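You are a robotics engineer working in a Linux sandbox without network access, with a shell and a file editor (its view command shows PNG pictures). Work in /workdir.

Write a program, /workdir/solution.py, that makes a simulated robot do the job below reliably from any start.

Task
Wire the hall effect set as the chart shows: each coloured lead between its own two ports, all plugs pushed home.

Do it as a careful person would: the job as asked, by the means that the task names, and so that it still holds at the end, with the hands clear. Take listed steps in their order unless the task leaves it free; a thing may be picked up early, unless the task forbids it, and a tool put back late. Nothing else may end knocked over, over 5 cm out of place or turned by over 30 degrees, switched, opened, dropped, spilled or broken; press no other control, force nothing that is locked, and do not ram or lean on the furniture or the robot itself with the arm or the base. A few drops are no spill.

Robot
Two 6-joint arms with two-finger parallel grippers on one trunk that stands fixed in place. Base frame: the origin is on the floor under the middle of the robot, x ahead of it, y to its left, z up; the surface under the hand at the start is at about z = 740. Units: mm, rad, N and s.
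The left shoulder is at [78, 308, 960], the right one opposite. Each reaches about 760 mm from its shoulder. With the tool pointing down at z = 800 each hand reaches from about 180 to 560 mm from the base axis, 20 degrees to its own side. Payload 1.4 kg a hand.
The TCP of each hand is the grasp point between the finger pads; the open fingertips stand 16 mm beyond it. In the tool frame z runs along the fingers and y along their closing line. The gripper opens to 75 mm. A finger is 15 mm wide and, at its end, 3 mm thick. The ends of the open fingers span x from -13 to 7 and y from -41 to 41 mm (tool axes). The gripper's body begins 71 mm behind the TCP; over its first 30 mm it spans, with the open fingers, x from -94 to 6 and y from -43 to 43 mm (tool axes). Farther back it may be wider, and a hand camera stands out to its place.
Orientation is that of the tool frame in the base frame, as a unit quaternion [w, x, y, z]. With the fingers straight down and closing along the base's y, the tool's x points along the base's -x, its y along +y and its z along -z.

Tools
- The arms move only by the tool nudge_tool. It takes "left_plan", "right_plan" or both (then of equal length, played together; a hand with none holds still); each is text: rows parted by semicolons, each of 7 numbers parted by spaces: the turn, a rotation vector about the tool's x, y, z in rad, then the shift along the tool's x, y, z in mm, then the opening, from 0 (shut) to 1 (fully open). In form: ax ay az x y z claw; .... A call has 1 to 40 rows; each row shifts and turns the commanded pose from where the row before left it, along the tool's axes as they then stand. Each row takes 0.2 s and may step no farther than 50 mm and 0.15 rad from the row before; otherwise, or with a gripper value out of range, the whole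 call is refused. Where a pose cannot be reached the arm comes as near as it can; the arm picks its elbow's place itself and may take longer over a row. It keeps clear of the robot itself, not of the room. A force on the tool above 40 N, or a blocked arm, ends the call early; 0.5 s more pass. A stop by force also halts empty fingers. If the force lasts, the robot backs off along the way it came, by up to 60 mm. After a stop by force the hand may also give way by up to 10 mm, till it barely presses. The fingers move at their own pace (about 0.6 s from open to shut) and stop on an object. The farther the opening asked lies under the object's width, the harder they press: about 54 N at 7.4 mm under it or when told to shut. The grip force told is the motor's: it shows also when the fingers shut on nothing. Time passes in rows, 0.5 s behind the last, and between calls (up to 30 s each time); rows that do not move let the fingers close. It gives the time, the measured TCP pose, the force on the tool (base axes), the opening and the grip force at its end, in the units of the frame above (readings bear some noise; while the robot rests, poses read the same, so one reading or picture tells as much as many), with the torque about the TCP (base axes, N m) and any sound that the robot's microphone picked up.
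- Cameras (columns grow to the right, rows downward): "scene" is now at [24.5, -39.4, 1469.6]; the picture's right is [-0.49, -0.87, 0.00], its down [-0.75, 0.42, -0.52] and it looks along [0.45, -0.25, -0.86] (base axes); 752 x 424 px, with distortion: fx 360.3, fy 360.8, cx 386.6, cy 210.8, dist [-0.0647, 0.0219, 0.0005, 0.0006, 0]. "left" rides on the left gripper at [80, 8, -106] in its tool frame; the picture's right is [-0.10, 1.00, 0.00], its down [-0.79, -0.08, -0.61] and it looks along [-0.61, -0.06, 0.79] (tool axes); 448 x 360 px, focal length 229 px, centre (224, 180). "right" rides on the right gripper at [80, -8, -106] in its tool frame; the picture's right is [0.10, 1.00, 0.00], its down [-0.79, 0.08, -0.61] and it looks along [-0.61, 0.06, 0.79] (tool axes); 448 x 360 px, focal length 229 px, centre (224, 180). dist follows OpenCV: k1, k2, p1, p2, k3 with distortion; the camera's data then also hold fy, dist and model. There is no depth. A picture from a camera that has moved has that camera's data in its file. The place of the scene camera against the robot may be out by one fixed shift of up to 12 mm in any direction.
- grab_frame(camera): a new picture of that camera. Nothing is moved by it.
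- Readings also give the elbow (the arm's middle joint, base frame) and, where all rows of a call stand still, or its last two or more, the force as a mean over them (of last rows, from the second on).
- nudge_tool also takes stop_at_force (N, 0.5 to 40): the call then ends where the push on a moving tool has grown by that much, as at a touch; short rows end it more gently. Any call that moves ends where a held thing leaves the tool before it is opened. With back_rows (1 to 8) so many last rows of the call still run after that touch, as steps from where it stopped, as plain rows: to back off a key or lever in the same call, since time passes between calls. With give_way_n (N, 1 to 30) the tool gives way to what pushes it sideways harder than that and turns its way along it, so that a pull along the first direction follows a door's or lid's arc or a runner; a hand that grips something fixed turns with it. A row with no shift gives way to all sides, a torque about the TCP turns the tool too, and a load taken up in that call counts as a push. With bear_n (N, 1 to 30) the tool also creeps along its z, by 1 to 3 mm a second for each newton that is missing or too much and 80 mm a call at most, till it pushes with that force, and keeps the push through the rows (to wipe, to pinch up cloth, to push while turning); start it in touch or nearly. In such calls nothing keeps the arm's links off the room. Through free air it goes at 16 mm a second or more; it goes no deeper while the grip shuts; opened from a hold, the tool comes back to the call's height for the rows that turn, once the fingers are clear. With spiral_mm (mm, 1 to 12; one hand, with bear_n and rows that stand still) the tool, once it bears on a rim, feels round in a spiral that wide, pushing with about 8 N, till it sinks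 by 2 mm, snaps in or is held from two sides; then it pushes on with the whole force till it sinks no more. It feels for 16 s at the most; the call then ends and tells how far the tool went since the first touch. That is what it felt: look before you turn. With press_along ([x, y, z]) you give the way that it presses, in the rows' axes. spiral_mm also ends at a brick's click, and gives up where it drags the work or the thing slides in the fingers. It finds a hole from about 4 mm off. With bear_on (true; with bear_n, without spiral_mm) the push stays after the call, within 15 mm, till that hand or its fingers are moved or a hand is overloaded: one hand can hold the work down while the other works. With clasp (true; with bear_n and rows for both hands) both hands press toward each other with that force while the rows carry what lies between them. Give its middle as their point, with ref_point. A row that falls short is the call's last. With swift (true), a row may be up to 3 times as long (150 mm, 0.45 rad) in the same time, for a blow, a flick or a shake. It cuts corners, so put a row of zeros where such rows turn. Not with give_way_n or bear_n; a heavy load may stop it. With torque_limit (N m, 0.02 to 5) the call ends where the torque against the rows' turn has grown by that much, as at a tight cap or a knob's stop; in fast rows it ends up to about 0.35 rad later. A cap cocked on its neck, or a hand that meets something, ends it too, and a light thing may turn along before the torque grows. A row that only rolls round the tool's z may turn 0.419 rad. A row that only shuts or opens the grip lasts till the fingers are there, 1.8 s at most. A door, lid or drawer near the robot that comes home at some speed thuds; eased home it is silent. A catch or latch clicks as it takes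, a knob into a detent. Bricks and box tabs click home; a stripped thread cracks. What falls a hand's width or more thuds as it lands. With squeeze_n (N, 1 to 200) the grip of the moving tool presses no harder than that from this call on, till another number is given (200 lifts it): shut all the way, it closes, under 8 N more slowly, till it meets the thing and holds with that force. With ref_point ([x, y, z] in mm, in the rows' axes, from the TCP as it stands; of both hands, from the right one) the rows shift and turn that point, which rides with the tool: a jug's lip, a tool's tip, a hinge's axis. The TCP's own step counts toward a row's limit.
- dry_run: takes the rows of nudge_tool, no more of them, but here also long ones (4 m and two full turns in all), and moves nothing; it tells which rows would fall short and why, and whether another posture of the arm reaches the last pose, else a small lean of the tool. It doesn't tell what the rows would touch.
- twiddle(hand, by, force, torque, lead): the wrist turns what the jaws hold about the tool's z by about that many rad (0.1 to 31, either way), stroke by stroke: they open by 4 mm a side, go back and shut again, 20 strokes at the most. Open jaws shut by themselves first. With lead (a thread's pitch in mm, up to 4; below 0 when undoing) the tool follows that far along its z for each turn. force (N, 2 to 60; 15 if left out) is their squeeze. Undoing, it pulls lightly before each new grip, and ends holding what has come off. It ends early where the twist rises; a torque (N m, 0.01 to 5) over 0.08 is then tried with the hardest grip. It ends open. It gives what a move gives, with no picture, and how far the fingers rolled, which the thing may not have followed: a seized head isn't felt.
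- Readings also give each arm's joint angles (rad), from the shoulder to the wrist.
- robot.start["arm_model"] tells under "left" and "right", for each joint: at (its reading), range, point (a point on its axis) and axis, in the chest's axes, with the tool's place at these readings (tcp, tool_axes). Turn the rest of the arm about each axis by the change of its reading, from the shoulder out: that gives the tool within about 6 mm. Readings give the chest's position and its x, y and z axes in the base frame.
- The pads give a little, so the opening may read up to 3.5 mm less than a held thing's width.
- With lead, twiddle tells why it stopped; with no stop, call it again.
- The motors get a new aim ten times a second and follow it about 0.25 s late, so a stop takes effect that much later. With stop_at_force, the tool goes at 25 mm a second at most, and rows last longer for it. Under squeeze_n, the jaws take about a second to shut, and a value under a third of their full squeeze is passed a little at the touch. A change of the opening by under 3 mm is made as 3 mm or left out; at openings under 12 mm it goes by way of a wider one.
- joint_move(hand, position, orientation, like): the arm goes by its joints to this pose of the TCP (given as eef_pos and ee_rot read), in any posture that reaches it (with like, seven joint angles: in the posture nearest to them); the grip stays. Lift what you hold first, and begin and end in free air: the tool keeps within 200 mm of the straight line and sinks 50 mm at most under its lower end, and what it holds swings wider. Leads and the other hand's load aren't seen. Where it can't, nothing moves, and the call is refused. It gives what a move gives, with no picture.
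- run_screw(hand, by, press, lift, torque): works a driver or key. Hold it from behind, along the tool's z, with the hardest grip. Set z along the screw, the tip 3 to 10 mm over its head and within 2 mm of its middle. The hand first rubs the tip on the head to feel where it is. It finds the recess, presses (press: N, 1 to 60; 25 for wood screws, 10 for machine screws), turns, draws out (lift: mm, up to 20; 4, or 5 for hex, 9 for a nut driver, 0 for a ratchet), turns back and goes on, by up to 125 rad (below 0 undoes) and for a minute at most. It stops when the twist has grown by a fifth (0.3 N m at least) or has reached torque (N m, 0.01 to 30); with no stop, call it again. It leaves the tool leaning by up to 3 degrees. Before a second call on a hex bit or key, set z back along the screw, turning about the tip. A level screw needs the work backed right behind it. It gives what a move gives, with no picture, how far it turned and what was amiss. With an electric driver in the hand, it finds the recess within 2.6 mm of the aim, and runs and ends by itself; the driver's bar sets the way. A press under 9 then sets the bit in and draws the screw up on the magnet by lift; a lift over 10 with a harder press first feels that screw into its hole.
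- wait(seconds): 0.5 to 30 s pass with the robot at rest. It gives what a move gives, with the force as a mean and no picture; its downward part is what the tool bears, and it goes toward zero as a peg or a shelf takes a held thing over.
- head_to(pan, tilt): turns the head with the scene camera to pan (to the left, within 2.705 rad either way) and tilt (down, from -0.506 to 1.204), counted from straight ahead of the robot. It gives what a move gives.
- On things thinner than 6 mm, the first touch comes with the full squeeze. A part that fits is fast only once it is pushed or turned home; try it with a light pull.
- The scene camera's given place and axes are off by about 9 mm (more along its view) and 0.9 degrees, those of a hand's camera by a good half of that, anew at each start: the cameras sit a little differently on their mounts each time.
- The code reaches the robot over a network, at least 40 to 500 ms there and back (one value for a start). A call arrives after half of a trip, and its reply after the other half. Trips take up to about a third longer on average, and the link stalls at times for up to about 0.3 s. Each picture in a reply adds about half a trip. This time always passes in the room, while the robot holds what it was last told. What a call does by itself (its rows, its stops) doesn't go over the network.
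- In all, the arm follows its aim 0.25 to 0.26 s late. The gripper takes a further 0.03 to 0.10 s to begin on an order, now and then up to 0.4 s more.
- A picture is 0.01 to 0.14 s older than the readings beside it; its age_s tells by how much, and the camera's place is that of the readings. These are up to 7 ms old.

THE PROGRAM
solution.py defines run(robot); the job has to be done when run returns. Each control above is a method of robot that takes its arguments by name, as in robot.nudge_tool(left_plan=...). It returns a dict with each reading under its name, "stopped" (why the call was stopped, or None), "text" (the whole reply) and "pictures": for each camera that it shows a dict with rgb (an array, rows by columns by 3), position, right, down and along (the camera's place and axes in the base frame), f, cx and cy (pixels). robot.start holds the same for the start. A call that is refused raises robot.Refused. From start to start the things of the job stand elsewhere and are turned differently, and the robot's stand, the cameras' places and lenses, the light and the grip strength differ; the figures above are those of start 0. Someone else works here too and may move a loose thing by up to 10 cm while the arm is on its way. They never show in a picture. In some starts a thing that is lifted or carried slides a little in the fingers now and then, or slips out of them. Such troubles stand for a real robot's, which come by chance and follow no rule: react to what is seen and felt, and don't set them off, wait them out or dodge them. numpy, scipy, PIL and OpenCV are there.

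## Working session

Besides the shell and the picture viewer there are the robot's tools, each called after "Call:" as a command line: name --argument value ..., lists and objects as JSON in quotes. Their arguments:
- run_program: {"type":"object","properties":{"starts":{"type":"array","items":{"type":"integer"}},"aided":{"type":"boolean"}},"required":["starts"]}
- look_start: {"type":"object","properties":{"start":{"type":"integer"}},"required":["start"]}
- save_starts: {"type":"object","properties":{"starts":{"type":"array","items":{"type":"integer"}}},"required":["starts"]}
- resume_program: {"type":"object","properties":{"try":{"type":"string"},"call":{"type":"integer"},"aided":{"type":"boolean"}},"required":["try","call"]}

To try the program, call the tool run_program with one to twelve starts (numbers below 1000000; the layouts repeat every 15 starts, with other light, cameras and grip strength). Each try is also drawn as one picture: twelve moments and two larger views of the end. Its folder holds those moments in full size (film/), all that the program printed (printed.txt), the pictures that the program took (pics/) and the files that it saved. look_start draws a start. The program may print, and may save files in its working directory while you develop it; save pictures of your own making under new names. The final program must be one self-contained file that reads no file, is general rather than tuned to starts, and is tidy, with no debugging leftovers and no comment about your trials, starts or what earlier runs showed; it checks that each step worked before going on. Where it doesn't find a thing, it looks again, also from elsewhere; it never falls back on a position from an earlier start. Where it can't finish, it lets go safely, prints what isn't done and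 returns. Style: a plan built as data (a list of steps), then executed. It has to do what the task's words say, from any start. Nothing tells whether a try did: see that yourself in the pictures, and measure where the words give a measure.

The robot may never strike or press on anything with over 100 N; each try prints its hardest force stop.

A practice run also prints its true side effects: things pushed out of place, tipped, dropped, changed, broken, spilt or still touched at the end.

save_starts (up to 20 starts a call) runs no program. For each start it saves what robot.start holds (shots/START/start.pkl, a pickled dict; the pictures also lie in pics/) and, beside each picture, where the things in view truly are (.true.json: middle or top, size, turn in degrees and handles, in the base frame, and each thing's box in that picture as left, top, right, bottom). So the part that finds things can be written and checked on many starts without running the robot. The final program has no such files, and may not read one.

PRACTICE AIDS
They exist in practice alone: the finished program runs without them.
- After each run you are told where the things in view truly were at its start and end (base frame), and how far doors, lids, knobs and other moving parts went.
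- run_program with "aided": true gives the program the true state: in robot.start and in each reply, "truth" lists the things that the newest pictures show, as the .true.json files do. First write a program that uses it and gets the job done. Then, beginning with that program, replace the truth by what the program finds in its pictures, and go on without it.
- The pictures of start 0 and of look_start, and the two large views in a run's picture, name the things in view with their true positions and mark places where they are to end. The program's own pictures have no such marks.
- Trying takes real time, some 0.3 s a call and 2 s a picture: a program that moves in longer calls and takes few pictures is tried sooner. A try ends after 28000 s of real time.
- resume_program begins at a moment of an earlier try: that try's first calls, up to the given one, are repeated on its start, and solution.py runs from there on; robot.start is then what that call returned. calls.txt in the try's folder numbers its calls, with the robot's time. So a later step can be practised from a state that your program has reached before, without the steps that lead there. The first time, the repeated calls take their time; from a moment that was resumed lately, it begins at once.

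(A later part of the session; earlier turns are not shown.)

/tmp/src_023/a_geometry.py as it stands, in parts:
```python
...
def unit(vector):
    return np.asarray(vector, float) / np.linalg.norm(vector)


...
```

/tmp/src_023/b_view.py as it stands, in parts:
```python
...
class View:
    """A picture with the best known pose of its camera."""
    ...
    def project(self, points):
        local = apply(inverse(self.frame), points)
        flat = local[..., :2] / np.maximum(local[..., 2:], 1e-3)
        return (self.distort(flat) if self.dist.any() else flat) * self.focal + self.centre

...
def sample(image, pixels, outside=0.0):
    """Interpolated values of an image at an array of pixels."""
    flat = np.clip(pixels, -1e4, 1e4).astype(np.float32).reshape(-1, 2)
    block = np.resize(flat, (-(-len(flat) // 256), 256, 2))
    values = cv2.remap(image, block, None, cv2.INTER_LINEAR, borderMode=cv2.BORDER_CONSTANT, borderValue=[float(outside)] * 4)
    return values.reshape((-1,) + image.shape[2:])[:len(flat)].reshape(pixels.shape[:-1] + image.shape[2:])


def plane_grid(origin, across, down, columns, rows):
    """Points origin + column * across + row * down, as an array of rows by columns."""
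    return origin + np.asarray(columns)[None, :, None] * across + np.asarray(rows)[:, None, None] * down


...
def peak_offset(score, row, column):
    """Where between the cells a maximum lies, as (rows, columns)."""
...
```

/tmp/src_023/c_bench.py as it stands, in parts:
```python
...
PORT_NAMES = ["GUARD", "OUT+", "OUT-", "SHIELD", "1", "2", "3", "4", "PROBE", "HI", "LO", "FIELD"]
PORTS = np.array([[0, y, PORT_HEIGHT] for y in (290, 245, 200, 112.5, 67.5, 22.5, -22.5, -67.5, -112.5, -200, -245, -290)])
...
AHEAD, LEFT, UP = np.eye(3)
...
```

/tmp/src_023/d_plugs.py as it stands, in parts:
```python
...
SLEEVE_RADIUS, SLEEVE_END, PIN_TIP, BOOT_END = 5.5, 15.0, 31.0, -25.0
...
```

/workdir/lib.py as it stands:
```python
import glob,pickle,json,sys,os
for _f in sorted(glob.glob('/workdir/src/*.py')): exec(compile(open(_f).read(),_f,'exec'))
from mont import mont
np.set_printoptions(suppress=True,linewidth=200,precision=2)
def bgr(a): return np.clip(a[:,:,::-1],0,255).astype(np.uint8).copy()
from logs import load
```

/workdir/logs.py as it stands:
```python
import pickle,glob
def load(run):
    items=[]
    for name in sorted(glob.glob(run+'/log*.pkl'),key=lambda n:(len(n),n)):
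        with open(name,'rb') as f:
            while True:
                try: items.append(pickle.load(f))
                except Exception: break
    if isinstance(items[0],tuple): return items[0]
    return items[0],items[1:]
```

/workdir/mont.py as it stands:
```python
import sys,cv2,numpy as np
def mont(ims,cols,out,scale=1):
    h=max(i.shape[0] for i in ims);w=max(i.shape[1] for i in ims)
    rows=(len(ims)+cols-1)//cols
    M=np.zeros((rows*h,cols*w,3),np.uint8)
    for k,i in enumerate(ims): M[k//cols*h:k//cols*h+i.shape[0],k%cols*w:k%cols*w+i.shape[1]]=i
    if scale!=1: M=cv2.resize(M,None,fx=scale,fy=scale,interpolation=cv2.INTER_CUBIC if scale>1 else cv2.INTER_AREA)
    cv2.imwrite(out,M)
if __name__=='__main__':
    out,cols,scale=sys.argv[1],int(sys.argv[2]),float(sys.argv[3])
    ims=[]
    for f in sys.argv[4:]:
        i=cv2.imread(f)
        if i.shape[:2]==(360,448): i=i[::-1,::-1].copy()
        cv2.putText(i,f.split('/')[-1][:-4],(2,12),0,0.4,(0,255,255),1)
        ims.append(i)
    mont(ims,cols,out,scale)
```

View /workdir/v/a.png

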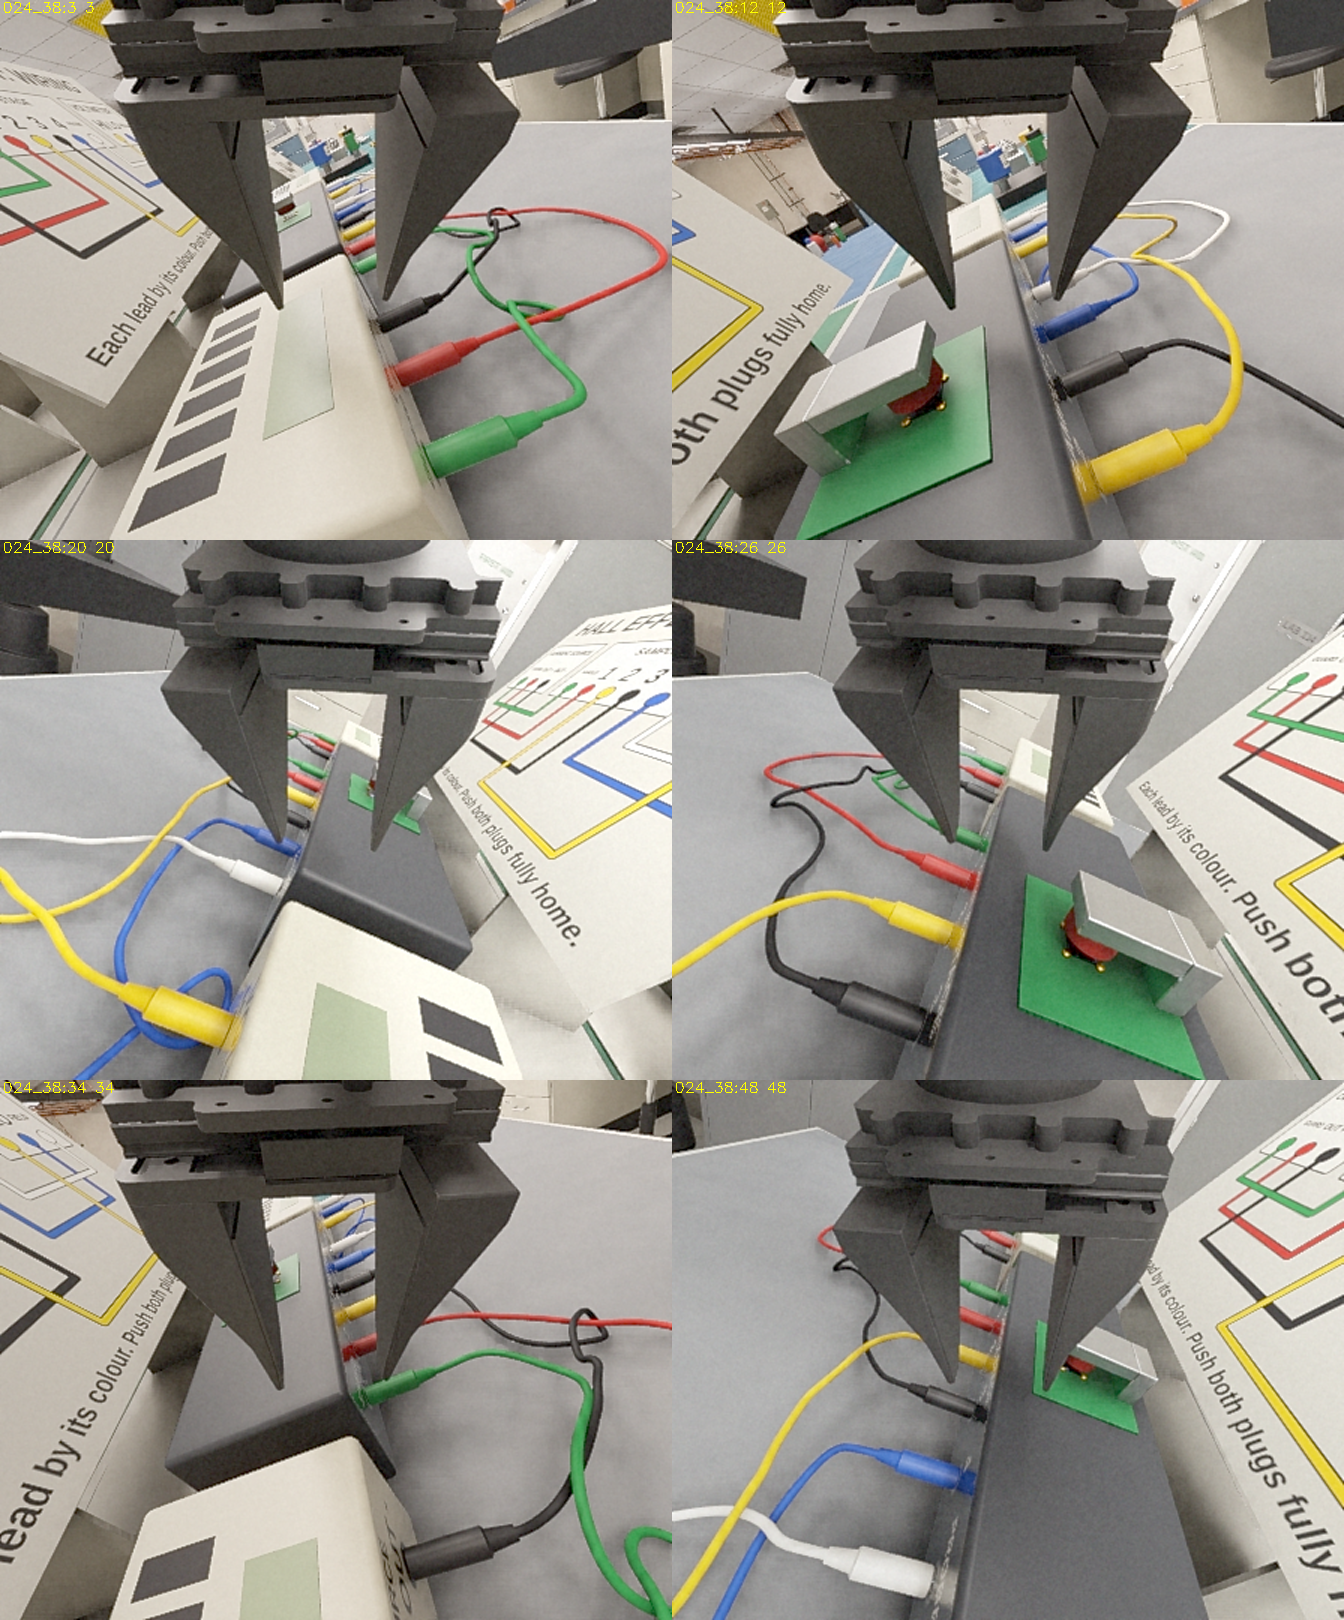

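```bash
cd /workdir; cat > gv.py <<'E'
# gv.py RUN [lo hi] : plugs in the along-the-row pictures, warped
from lib import *
st,LOG=load('runs/'+sys.argv[1].replace('_','_start')); lo,hi=(int(sys.argv[2]),int(sys.argv[3])) if len(sys.argv)>2 else (0,9999)
ims=[]
for l in LOG:
    if l['kind']=='pic' and 'frame' in l and lo<=l['call']<=hi:
        v=View(l['pic'],l['frame']); eye=v.frame[:3,3]
        if abs(v.frame[1,2])<0.5: continue
        for p in range(12):
            d=(PORTS[p,1]-eye[1])*np.sign(v.frame[1,2])
            if 45<d<170:
                side=unit(np.cross(eye-PORTS[p],AHEAD))
                g=plane_grid(PORTS[p],AHEAD,side,np.arange(-52,16,.25),np.arange(-18,18,.25))
                im=bgr(np.clip(sample(v.rgb,v.project(g))/255,0,1)**.7*255)
                cv2.putText(im,f"{l['call']} {PORT_NAMES[p]} {d:.0f}",(2,12),0,.45,(0,255,255),1); ims.append(im)
mont(ims,5,'v/a.png')
E
python3 gv.py 024_38
```

```text
(no output)
```

View /workdir/v/a.png

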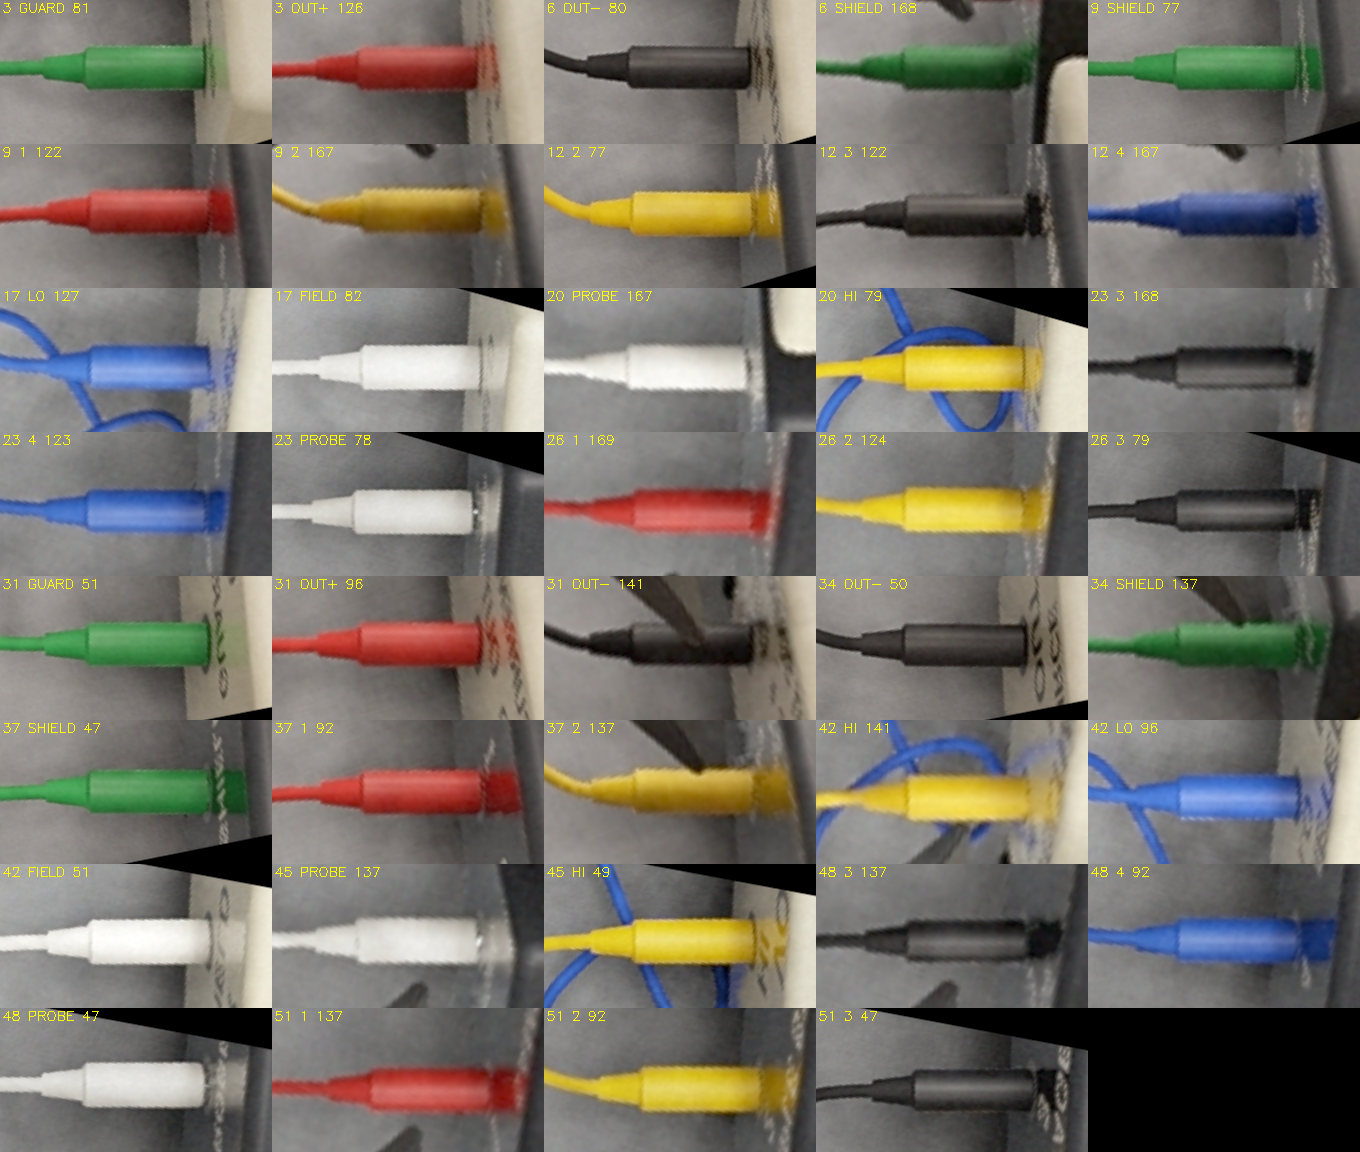

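```bash
cd /workdir
cat > tg.py <<'E'
from lib import *
PLUG_OUTLINE=[  # (along, aside) points, outward normal, weight
 ([(x,5.5) for x in (-12,-9,-6,-3)],(0,1),0.5),([(x,5.5) for x in (0,3,6,9)],(0,1),0.5),
 ([(-15,4.4),(-15,4.9)],(-1,0),1.0),([(-15,0.8),(-15,2.4)],(-1,0),0.5),([(15,3),(15,4.3)],(1,0),0.5),
 ([(-18,3.75),(-20,3.5),(-22,3.25)],(0,1),0.3),([(-25,2.5)],(-1,0),0.3)]
def plug_in_port(view,port,show=False):
    side=unit(np.cross(view.frame[:3,3]-PORTS[port],AHEAD)); toward=np.cross(AHEAD,side)
    outs,asides=np.arange(-6,15,0.2),np.arange(-9,9,0.3)
    middles=plane_grid(PORTS[port]-AHEAD*SLEEVE_END,-AHEAD,side,outs,asides)
    fits=0
    for (points,normal,weight),way in itertools.product(PLUG_OUTLINE,(-1,1)):
        axes=np.array([AHEAD,side*way])
        P=np.array(points,float); 
        step=0
        for p in P:
            rise=toward*math.sqrt(max(5.5**2-p[1]**2,0))*(abs(p[0])==15 and p[1]<4.35)
            a,b=(sample(view.rgb,view.project(middles+(p+np.array(normal)*d)@axes+rise)) for d in(-0.7,0.7))
            step=step+(a-b)/(a+b+40).mean(axis=-1,keepdims=True)/len(P)
        size=np.linalg.norm(step,axis=-1)
        fits=fits+weight*size/(size+0.25)
    fits=fits/2/sum(w for _,_,w in PLUG_OUTLINE)
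    r,c=np.unravel_index(fits.argmax(),fits.shape)
    far=np.abs(outs-outs[c])>1.6
    return outs[c]+0.2*peak_offset(fits,r,c)[1],asides[r],fits.max(),fits.max()-fits[:,far].max()
if __name__=='__main__':
  for a in sys.argv[1:]:
    st,LOG=load('runs/'+a.replace('_','_start'))
    for l in LOG:
        if l['kind']=='pic' and 'frame' in l:
            v=View(l['pic'],l['frame']); eye=v.frame[:3,3]
            if abs(v.frame[1,2])<0.5 or eye[0]<-50: continue
            s=f"{l['call']:4d} "
            for p in range(12):
                d=(PORTS[p,1]-eye[1])*np.sign(v.frame[1,2])
                if 45<d<175: s+=f"{PORT_NAMES[p]:>6s}({d:3.0f}) %5.2f %4.1f f%.2f m%.2f |"%plug_in_port(v,p)
            print(s)
E
time python3 tg.py 024_38
```

```text
   3  GUARD( 81)  0.56 -1.2 f0.57 m0.21 |  OUT+(126)  0.50 -0.9 f0.50 m0.15 |  OUT-(171)  0.83 -0.9 f0.62 m0.16 |
   6   OUT-( 80)  0.66 -1.5 f0.71 m0.26 |SHIELD(168)  0.79 -1.2 f0.51 m0.06 |
   9 SHIELD( 77) -0.25 -0.9 f0.55 m0.18 |     1(122)  0.21 -1.2 f0.53 m0.11 |     2(167) -0.10 -1.5 f0.50 m0.11 |
  12      2( 77)  0.39 -0.9 f0.54 m0.10 |     3(122) -0.61 -0.3 f0.61 m0.21 |     4(167) -0.10 -0.3 f0.51 m0.12 |
  17     HI(172) -0.10  1.8 f0.43 m0.04 |    LO(127) -0.66  1.5 f0.50 m0.13 | FIELD( 82) -0.27  1.8 f0.57 m0.17 |
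  20  PROBE(167)  1.34  1.8 f0.55 m0.15 |    HI( 79) -0.35  2.1 f0.62 m0.12 |
  23      3(168) -0.18  1.8 f0.65 m0.18 |     4(123)  0.06  1.8 f0.48 m0.13 | PROBE( 78)  1.99  1.8 f0.63 m0.16 |
  26      1(169) -0.76  1.8 f0.45 m0.09 |     2(124)  0.44  1.2 f0.50 m0.09 |     3( 79) -0.34  1.5 f0.68 m0.22 |
  31  GUARD( 51)  0.17 -0.9 f0.54 m0.17 |  OUT+( 96)  0.09 -0.9 f0.54 m0.09 |  OUT-(141)  0.19 -1.2 f0.59 m0.20 |
  34   OUT-( 50)  0.12 -0.9 f0.73 m0.29 |SHIELD(137) -0.68 -0.6 f0.49 m0.08 |
  37 SHIELD( 47)  0.57 -0.3 f0.53 m0.07 |     1( 92) -0.62  0.0 f0.53 m0.10 |     2(137) -0.20 -0.3 f0.47 m0.11 |
  42     HI(141) -0.98  1.5 f0.52 m0.11 |    LO( 96) -0.80  1.5 f0.50 m0.11 | FIELD( 51) -0.40  1.5 f0.60 m0.21 |
  45  PROBE(137)  1.28  1.2 f0.56 m0.18 |    HI( 49) -0.34  1.2 f0.64 m0.10 |
  48      3(137) -0.70  1.2 f0.65 m0.24 |     4( 92) -0.49  1.2 f0.47 m0.10 | PROBE( 47)  1.69  1.2 f0.66 m0.20 |
  51      1(137) -2.55  2.4 f0.49 m0.13 |     2( 92) -1.53  2.1 f0.56 m0.11 |     3( 47) -2.36  2.4 f0.63 m0.26 |
real	0m1.500s
user	0m1.670s
sys	0m0.032s
```

```bash
cd /workdir; cat > an11.py <<'E'
from lib import *
rows=[]
for r in sorted(glob.glob('runs/'+sys.argv[1]+'_*')):
    st,LOG=load(r); moves=[]; last=None
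    for l in LOG:
        if l['kind']=='move': moves.append(l)
        if l['kind']=='push':
            a,b=moves[-2],moves[-1]; first=last!=l['port']; last=l['port']
            rows.append([first,*a['err'][:3],*b['err'][:3],*l['touch'],l['ok'],*((a['joints']-a['path'][-1])*1000),*((b['joints']-b['path'][-1])*1000),*((b['path'][-1]-b['j0'])*1000)])
R=np.array(rows,float)
np.set_printoptions(precision=1)
print(len(R),R[:,10].mean())
F=R[R[:,0]==1]; print('first',len(F),F[:,10].mean()); print('mean',F.mean(0)); print('sd',F.std(0))
print(F[F[:,10]==0][:,1:]); print(np.corrcoef(F[:,3],F[:,9])[0,1],np.corrcoef(F[:,2],F[:,8])[0,1])
print(F[F[:,10]==1][:20,1:])
E
python3 an11.py 023
```

```text
106 0.6792452830188679
first 72 0.6944444444444444
mean [  1.   -0.1  -0.3   0.6  -1.7   0.   -0.    1.3   0.   -0.3   0.7  -0.1  -0.8  -0.4   0.8  -0.8   1.2   0.9  -2.1   2.9   3.1  -1.4   2.   -7.2  30.2 -53.4  22.4  -2.8  -7.6]
sd [0.  2.5 1.6 2.7 1.7 0.9 1.5 1.8 1.  1.7 0.5 2.5 4.4 6.8 5.2 3.1 4.  2.2 3.5 5.7 7.2 3.9 3.9 6.  5.4 6.8 6.9 4.2 7. ]
[[ -0.5   0.1  -2.5  -5.    0.3  -3.9  -2.2   0.3  -4.7   0.    0.6   7.1  -1.   -2.    0.1  -5.9   2.    3.2   2.2  16.1  -1.   -0.9  -7.9  18.8 -45.9  21.9  -4.6   0.1]
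 [ -1.5   0.3  -0.9  -9.5  -1.8  -2.6  -6.8  -1.9  -4.1   0.    0.8  -0.8   2.8   3.1  -1.    3.    6.6  -3.2   7.5  18.7 -19.8   7.8 -13.5  28.6 -59.   25.6  -7.6 -12.3]
 [ -0.8  -0.4  -1.4  -3.6   0.2  -3.1  -0.7   0.2  -3.6   0.    1.2  -0.4   7.2  -7.8   0.2   5.7   1.7   2.6   4.8   5.3  -3.7   5.5 -11.9  31.7 -65.9  32.7  -4.7 -15.7]
 [  0.6  -0.4  -0.2  -3.3  -1.6  -2.3  -0.4  -1.6  -2.    0.    0.4   1.2   1.1  -5.9   0.8   2.8   6.3   0.1   8.8  -2.4   4.3   6.5  -7.2  26.1 -50.   26.7  -4.7  -8.4]
 [ -0.3  -1.9   2.4   1.5  -0.9   4.2   4.5  -0.9   4.5   0.    3.9  -2.2  -5.9   6.3   4.9   0.9  -0.2  -6.4  -0.   -2.6   0.9   1.1 -16.3  31.6 -53.2  23.6 -13.3 -10. ]
 [ -0.7   0.9   1.2  -2.8   2.9   1.2   0.1   3.2   0.9   0.   -0.8  -5.2   4.7  -3.4  -9.8  -3.    5.5  -0.2  -6.    9.2  -6.2   1.6 -13.4  34.6 -60.7  25.1   4.7 -11.1]
 [ -4.   -1.4  -5.1  -2.8   1.3  -1.8   0.1   1.8  -2.3   0.    1.1   8.8   4.3   3.9  -3.    0.2   4.6   4.6  -2.7   8.9  -1.7   4.8 -13.6  17.3 -50.8  13.7  -1.8 -12.1]
 [ -2.4  -1.3  -1.   -2.6   0.4  -0.9   0.3   0.6  -0.8   0.    4.8  -0.3   3.8   2.2   2.    8.8  -0.1  -0.2   1.9   8.3  -2.5   5.3 -14.3  28.1 -53.   17.7  -5.9 -17.5]
 [  0.8   1.4  -0.3  -2.4   1.6  -2.7   0.5   1.6  -3.1   0.   -4.7   1.    0.2  -2.9  -2.1   2.   -1.9   3.5   4.7   0.7  -0.8  -4.1  -2.9  26.8 -48.1  22.1  -1.4  -8.8]
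 [ -6.2   3.1  -5.5  -4.3   2.3  -2.6  -1.6   2.6  -3.5   0.    3.8   8.5  10.1   2.5 -10.    0.    3.    6.8  -2.2  16.4  -6.5   0.2  -3.8  21.6 -60.8  18.2  10.    0. ]
 [  0.5  -4.8   1.7  -0.1  -1.6  -0.2   2.9  -1.7  -0.2   0.   -8.   -5.8   0.5   7.1   5.2 -13.9   0.8   0.7  -0.1   1.9   9.7  -5.2  -1.8  31.9 -45.2   9.6  -9.7   4.9]
 [ -5.6   0.6  -5.6   0.9  -1.1   1.8   3.9  -1.    1.4   0.    0.6   8.5   9.5   1.    0.8  -5.4  -1.9  -2.8  -5.    6.7  -0.2  -6.9   3.2  19.6 -55.9  17.1   1.    8.7]
 [ -2.5  -4.9  -0.9  -1.1   1.6   0.7   1.8   1.5   0.4   0.   -5.1  -6.   12.2   5.9   0.6   1.6   4.4   4.6 -14.   18.8   2.    5.6  -8.3  32.2 -59.5  11.7  -5.7 -14.5]
 [ -0.1  -1.3   1.1  -2.4   0.4  -1.3   0.4   0.4  -1.7   0.    0.5  -2.8   0.8  -0.8  -6.1   0.4   0.9   1.3  -0.2   9.7  -0.3   0.7  -8.8  33.2 -56.5  24.8   2.4  -8. ]
 [ -0.8  -0.7  -4.   -3.1   1.2  -1.4  -0.3   1.1  -1.9   0.   -1.4   6.6   4.1  -6.4  -2.2   3.3   3.7   4.6  -6.4  15.6  -2.9   7.2  -9.8  24.3 -62.   30.7  -2.3 -13.9]
 [  1.6   1.1   2.6  -1.7  -1.   -0.9   1.3  -1.   -1.    0.   -0.2  -5.4  -0.3  -3.2  -4.7   2.6  -1.8  -1.8   6.1  -1.2  -1.5  -2.9  -4.6  33.9 -50.1  24.6   2.2  -6.8]
 [  1.2  -0.3   0.9  -3.6   0.6  -1.   -0.7   0.5  -1.4   0.   -3.3  -1.8   0.7  -4.4  -4.4   3.4   3.2  -3.7   8.9   2.7   0.6   6.1  -3.7  30.5 -52.   26.1   1.1  -9.7]
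 [ -1.6  -1.6   0.5  -3.6  -2.1  -1.   -0.6  -2.1  -1.3   0.   -3.8  -4.3   3.9   2.9  -0.4  -5.2  -5.3  -3.    6.8   5.   -0.7  -7.7   7.3  33.8 -55.8  19.4   2.1   8.3]
 [  0.7   0.9   0.9  -4.4   0.9  -2.9  -1.6   1.1  -3.5   0.    2.   -2.2   2.1  -5.2  -1.7  -6.3   1.6  -0.1   8.    5.8  -1.2  -4.3  -1.2  29.7 -50.4  26.    2.2   6.9]
 [ -5.1   0.1  -1.5  -1.1   0.2   1.    1.8  -0.    1.2   0.    5.1  -3.9  10.9   5.4  -0.6  -3.3   0.5  -0.9  -3.9  10.6  -1.    5.3 -14.7  36.3 -70.9  20.5  -2.9  -5.9]
 [ -3.4  -0.5  -0.8  -3.5   0.6  -2.6  -0.6   0.5  -2.9   0.    3.   -3.4   6.6   5.6   0.4   2.3   1.7  -0.5  10.9  -2.6   1.7  -3.1  -9.5  32.5 -58.5  16.5  -3.5  -8.2]
 [  2.    1.9   1.8  -1.5  -0.1  -0.2   1.5  -0.2  -0.2   0.    1.5  -0.2  -5.6  -1.6  -3.2  -1.    0.6  -4.8  10.   -5.2   1.    5.5  -8.   31.9 -53.2  27.7   0.3  -4.9]]
0.32605386567348965 0.23249485874709278
[[  2.6   1.8   3.8  -0.9  -0.3   0.7   2.1  -0.3   0.7   1.   -0.9  -5.4  -2.4  -6.4  -3.8  -2.6   0.1  -3.7   3.4   1.8  -1.    1.1 -10.4  37.3 -57.7  31.8  -0.9  -8.1]
 [  4.6   1.    2.7  -1.2   1.1  -0.    1.8   1.   -0.6   1.    1.2   1.8 -12.4  -0.3  -1.    5.5   1.5  -2.6   4.1   0.   -1.1   4.9  -1.3  27.1 -38.8  22.6   1.   -5.6]
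 [ -0.9  -0.6  -0.8  -1.2  -0.5   0.6   1.7  -0.5   0.5   1.    1.1   2.7  -2.8   4.8  -1.5   3.5   1.   -3.4   2.9   2.1  -2.6   3.3 -12.3  26.7 -51.9  17.8  -3.3 -14. ]
 [ -0.6   0.3  -0.7  -0.1  -0.1   0.3   2.9  -0.1  -0.2   1.    2.2   0.5   2.4  -2.    6.5  -1.3   0.9  -1.3   1.4  -0.8   2.    2.3  -6.3  27.7 -52.7  23.7  -8.7  -2.2]
 [  2.6  -2.6   3.3  -0.8  -0.3   0.3   2.1  -0.3   0.2   1.    1.1  -3.1  -4.3  -6.2   2.    8.1  -0.   -1.2  -0.    3.6  -3.7   3.2 -13.   35.  -56.3  31.5  -6.8 -19.4]
 [  0.8   0.7   0.3  -2.3   0.3   0.6   0.6   0.3   0.4   1.   -1.3   1.6  -4.5   2.4  -6.8  -1.    2.3  -5.6   5.4   5.    1.7   1.6  -4.   27.6 -47.7  20.1   4.2  -3.7]
 [  0.8  -0.1   2.   -3.   -0.3   1.7   0.   -0.4   1.4   1.   -1.9  -1.5  -5.5   7.3  -3.8   0.1   3.1 -10.6  10.2   6.2   2.9   5.3  -9.9  32.  -55.5  24.   -4.   -9. ]
 [  0.6   0.2   1.7  -0.8  -0.2   0.2   2.2  -0.1   0.3   1.    0.5  -3.8  -1.    2.1   1.9  -3.5   0.9  -3.5   5.9  -3.9   1.5   1.4  -1.8  33.  -50.5  20.3  -2.5   2.4]
 [  1.6  -2.3   4.9  -0.9  -0.7   1.    2.1  -0.7   1.1   1.    1.2  -6.1  -4.2  -0.6   0.5   5.9   1.7  -4.1   4.4  -1.8   0.2   3.4 -13.3  36.5 -55.3  29.4  -7.5 -15.7]
 [  0.7   0.2   0.3  -2.8   0.9  -0.4   0.2   0.9  -0.6   1.    1.5   1.8  -5.1   4.    4.1   2.2   3.6  -4.6   8.8   0.3   2.9   1.1  -4.3  27.8 -47.5  18.8  -5.5  -4.7]
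 [  0.4  -2.   -0.4   1.6   0.3   0.1   4.7   0.3  -0.3   1.    3.    2.9  -3.   -0.1  -2.4   2.6  -2.2   2.   -2.1  -4.9  -2.9  -0.9  -7.   26.8 -49.9  23.    0.5  -6.1]
 [ -0.6   0.2  -0.5  -2.4  -1.1  -0.3   0.6  -0.9  -0.3   1.   -0.3   1.3  -1.6   3.7  -2.6   6.2   0.  -10.7  21.8 -12.1  -2.8  -3.4 -10.8  31.1 -59.6  22.4  -2.1 -16.7]
 [  3.5   0.9   3.2  -3.4   2.    1.9  -0.6   2.5   1.4   1.   -2.4   2.  -13.4   4.1   0.2   5.4   1.2  -3.4  -2.1  11.6 -17.2   4.2  -9.1  29.5 -49.9  28.4  -8.  -14.1]
 [  2.3   1.   -0.7   0.4   0.2  -0.    3.4   0.1  -0.    1.   -1.    6.9  -7.1  -2.8   3.6  -1.2  -0.6   1.   -1.8   0.7  -0.7  -0.8  -0.2  22.6 -45.2  25.5  -4.2   0.2]
 [  2.6  -0.8   0.7   0.9   0.    1.2   3.9  -0.1   1.3   1.   -3.1   5.2 -12.1   5.5  -0.5   1.1  -1.5  -1.4  -2.4   1.4  -2.2   3.6  -1.9  25.  -42.6  18.5  -1.8  -5.6]
 [  0.1  -1.1   2.2  -1.8   0.6   0.3   1.1   0.5   0.6   1.   -0.4  -5.3   0.2   5.9   4.4  -0.4   2.2  -3.3   4.    2.5  -0.5   5.5 -10.7  38.4 -63.8  23.4  -9.9  -9.3]
 [  0.1   0.8   2.9  -0.2   1.    0.    2.8   1.1  -0.4   1.    1.3  -8.6   1.7   3.3   0.    6.3   1.5  -1.9   4.6  -5.5  -1.7   1.1  -1.4  37.8 -54.   19.7  -0.1  -6.4]
 [  3.7  -4.2   9.   -1.6  -0.9   1.6   1.4  -1.    1.6   1.    1.4 -10.3  -6.4  -7.7  -0.7   4.1   1.1  -8.4  12.9  -9.1  -5.    6.2 -13.2  42.1 -55.9  38.1  -6.2 -13.7]
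 [  4.1   1.8   3.4  -0.7  -0.1  -0.9   2.3  -0.3  -0.9   1.    2.2  -3.3  -5.   -7.4   0.2   9.   -1.    0.7   2.5  -1.6  -1.    6.1  -4.9  33.5 -48.9  31.1  -1.5 -11.4]
 [ -1.2  -0.8  -1.4  -1.7   1.    0.2   1.3   1.   -0.5   1.    1.3   0.6   6.6  -7.5  -2.6   1.3  -2.   -4.    4.4   3.3  -1.2  -1.7  -6.1  27.5 -54.8  27.2   0.2  -5.5]]
```

```bash
cd /workdir; for k in 32 34 35 38; do grep -B7 'as it was held' runs/023_start$k/printed.txt | cut -c1-200; echo; done
```

```text
    try FIELD #148 fit 0.51 pitch -3 pin [ 0.7 -0.2 -1.6] sock 1 roll 0.0 touch [ 1.8  1.  -0.6] ([527.0, -299.0, 775.0], -91.0, 92) 3:4.1(-13) 11:5.8(-10) 13W:12.9(-4) IN
    home 14:13.2(-4) 17:15.3(-2) 20:17.0!(0) 20:15.7!(0)
[271 #168] pick right red plug at -97, 65, turned 15 tilt 0.5 back False cost 0.9
[286 #175] lift_out [-89.1    3.94 465.  ]
[295 #178] insert 4
    look #180 fit 0.51 pitch 22 pin [-2.6  0.4 12.6] sock 4 ([499.0, 57.0, 777.0], -100.0, 135) 9.7
[298 #180] set_down right red plug at -139, 0, turned 0 tilt 0.5 back False cost 1.2
red lead: the plug did not go into port 1 as it was held

    try LO #515 fit 0.52 pitch 9 pin [-1.4  0.2  4.4] sock 2 roll 0.0 touch [-1.8 -0.6 -0.6] ([470.0, -306.0, 779.0], 89.0, 91) 3:4.9(-16) 11:5.0(-16) miss
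    try LO #522 fit 0.53 pitch 9 pin [-1.6 -0.4  4.5] sock 2 roll 0.0 touch [-1.7 -1.4  2.8] ([470.0, -307.0, 782.0], 90.0, 91) 3:5.2(-16) 11:5.1(-16) miss
    try LO #529 fit 0.52 pitch 8 pin [-1.4  0.1  3.9] sock 2 roll 0.0 touch [-2.5  3.4  1. ] ([469.0, -301.0, 780.0], 89.0, 92) 3:5.4(-16) 11:5.1(-16) miss
    try LO #536 fit 0.52 pitch 10 pin [-0.9 -0.4  4.4] sock 2 roll 0.0 touch [-3.   0.5 -0.8] ([468.0, -305.0, 779.0], 91.0, 90) 3:5.5(-16) 11:5.3(-16) miss
    try LO #543 fit 0.52 pitch 9 pin [-1.4  0.2  4.4] sock 2 roll 0.0 touch [-3.  -0.1  2.6] ([469.0, -305.0, 782.0], 90.0, 91) 3:4.9(-16) 11:4.7(-16) miss
    try LO #550 fit 0.51 pitch 9 pin [-1.4  0.2  4.1] sock 2 roll 0.0 touch [-1.4 -1.4  5.8] ([470.0, -306.0, 785.0], 89.0, 92) 3:5.1(-16) 11:5.1(-16) miss
[908 #556] set_down right blue plug at -128, -300, turned 0 tilt 0.5 back False cost 1.8
blue lead: the plug did not go into port LO as it was held

    try OUT- #149 fit 0.60 pitch -1 pin [ 0.7 -0.4 -0.9] sock 2 roll 0.4 touch [2.3 0.4 0.2] ([530.0, 90.0, 776.0], -89.0, 91) 3:2.0(-13) 11:5.0(-10) IN
    home 14:9.6(-5) 17:9.9(-4) 20:11.9(-2) 22:14.6!(0) 20:15.8!(0)
[268 #169] pick right white plug at -113, 131, turned -5 tilt 0.5 back False cost 1.1
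[282 #176] lift_out [ -87.9  -260.74  465.  ]
[296 #180] insert 8
    look #182 fit 0.58 pitch -21 pin [ -2.    0.5 -10.9] sock 3 ([499.0, -220.0, 769.0], -85.0, 84) 9.5
[298 #182] set_down right white plug at -143, -30, turned 0 tilt 0.5 back False cost 1.5
white lead: the plug did not go into port PROBE as it was held
--
    try GUARD #299 fit 0.52 pitch -0 pin [-1.8 -1.1 -2.2] sock 0 roll 0.0 touch [ 1.1 -0.2 -2.9]  3:3.9 11:9.6 IN
    home 14:16.2! 17:15.5!
[526 #313] pick left blue plug at -162, 393, turned 5 tilt 0.6 back False cost 1.4
    319 stopped in row 1 (left hand): the force on the tool passed its limit at 40 N (the readings are from 
[541 #322] lift_out [-112.37   -8.5   465.  ]
[553 #325] insert 7
[553 #325] set_down left blue plug at -144, -30, turned 0 tilt 0.6 back False cost 1.4
blue lead: the plug did not go into port 4 as it was held

[522 #272] pick left green plug at -90, 40, turned -54 tilt 0.5 back False cost 0.8
green lead: the green plug at -81, 24, turned -55 lies too close to another cord
[535 #277] pick left green plug at -90, 40, turned -54 tilt 0.5 back False cost 5.8
    held risk 5.7 width 9.7
[550 #284] insert 0
    look #287 fit 0.43 pitch 6 pin [-2.2 -0.4  4. ] sock 0  9.7
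[554 #287] set_down left green plug at -140, 300, turned 0 tilt 0.5 back False cost 6.0
green lead: the plug did not go into port GUARD as it was held
```

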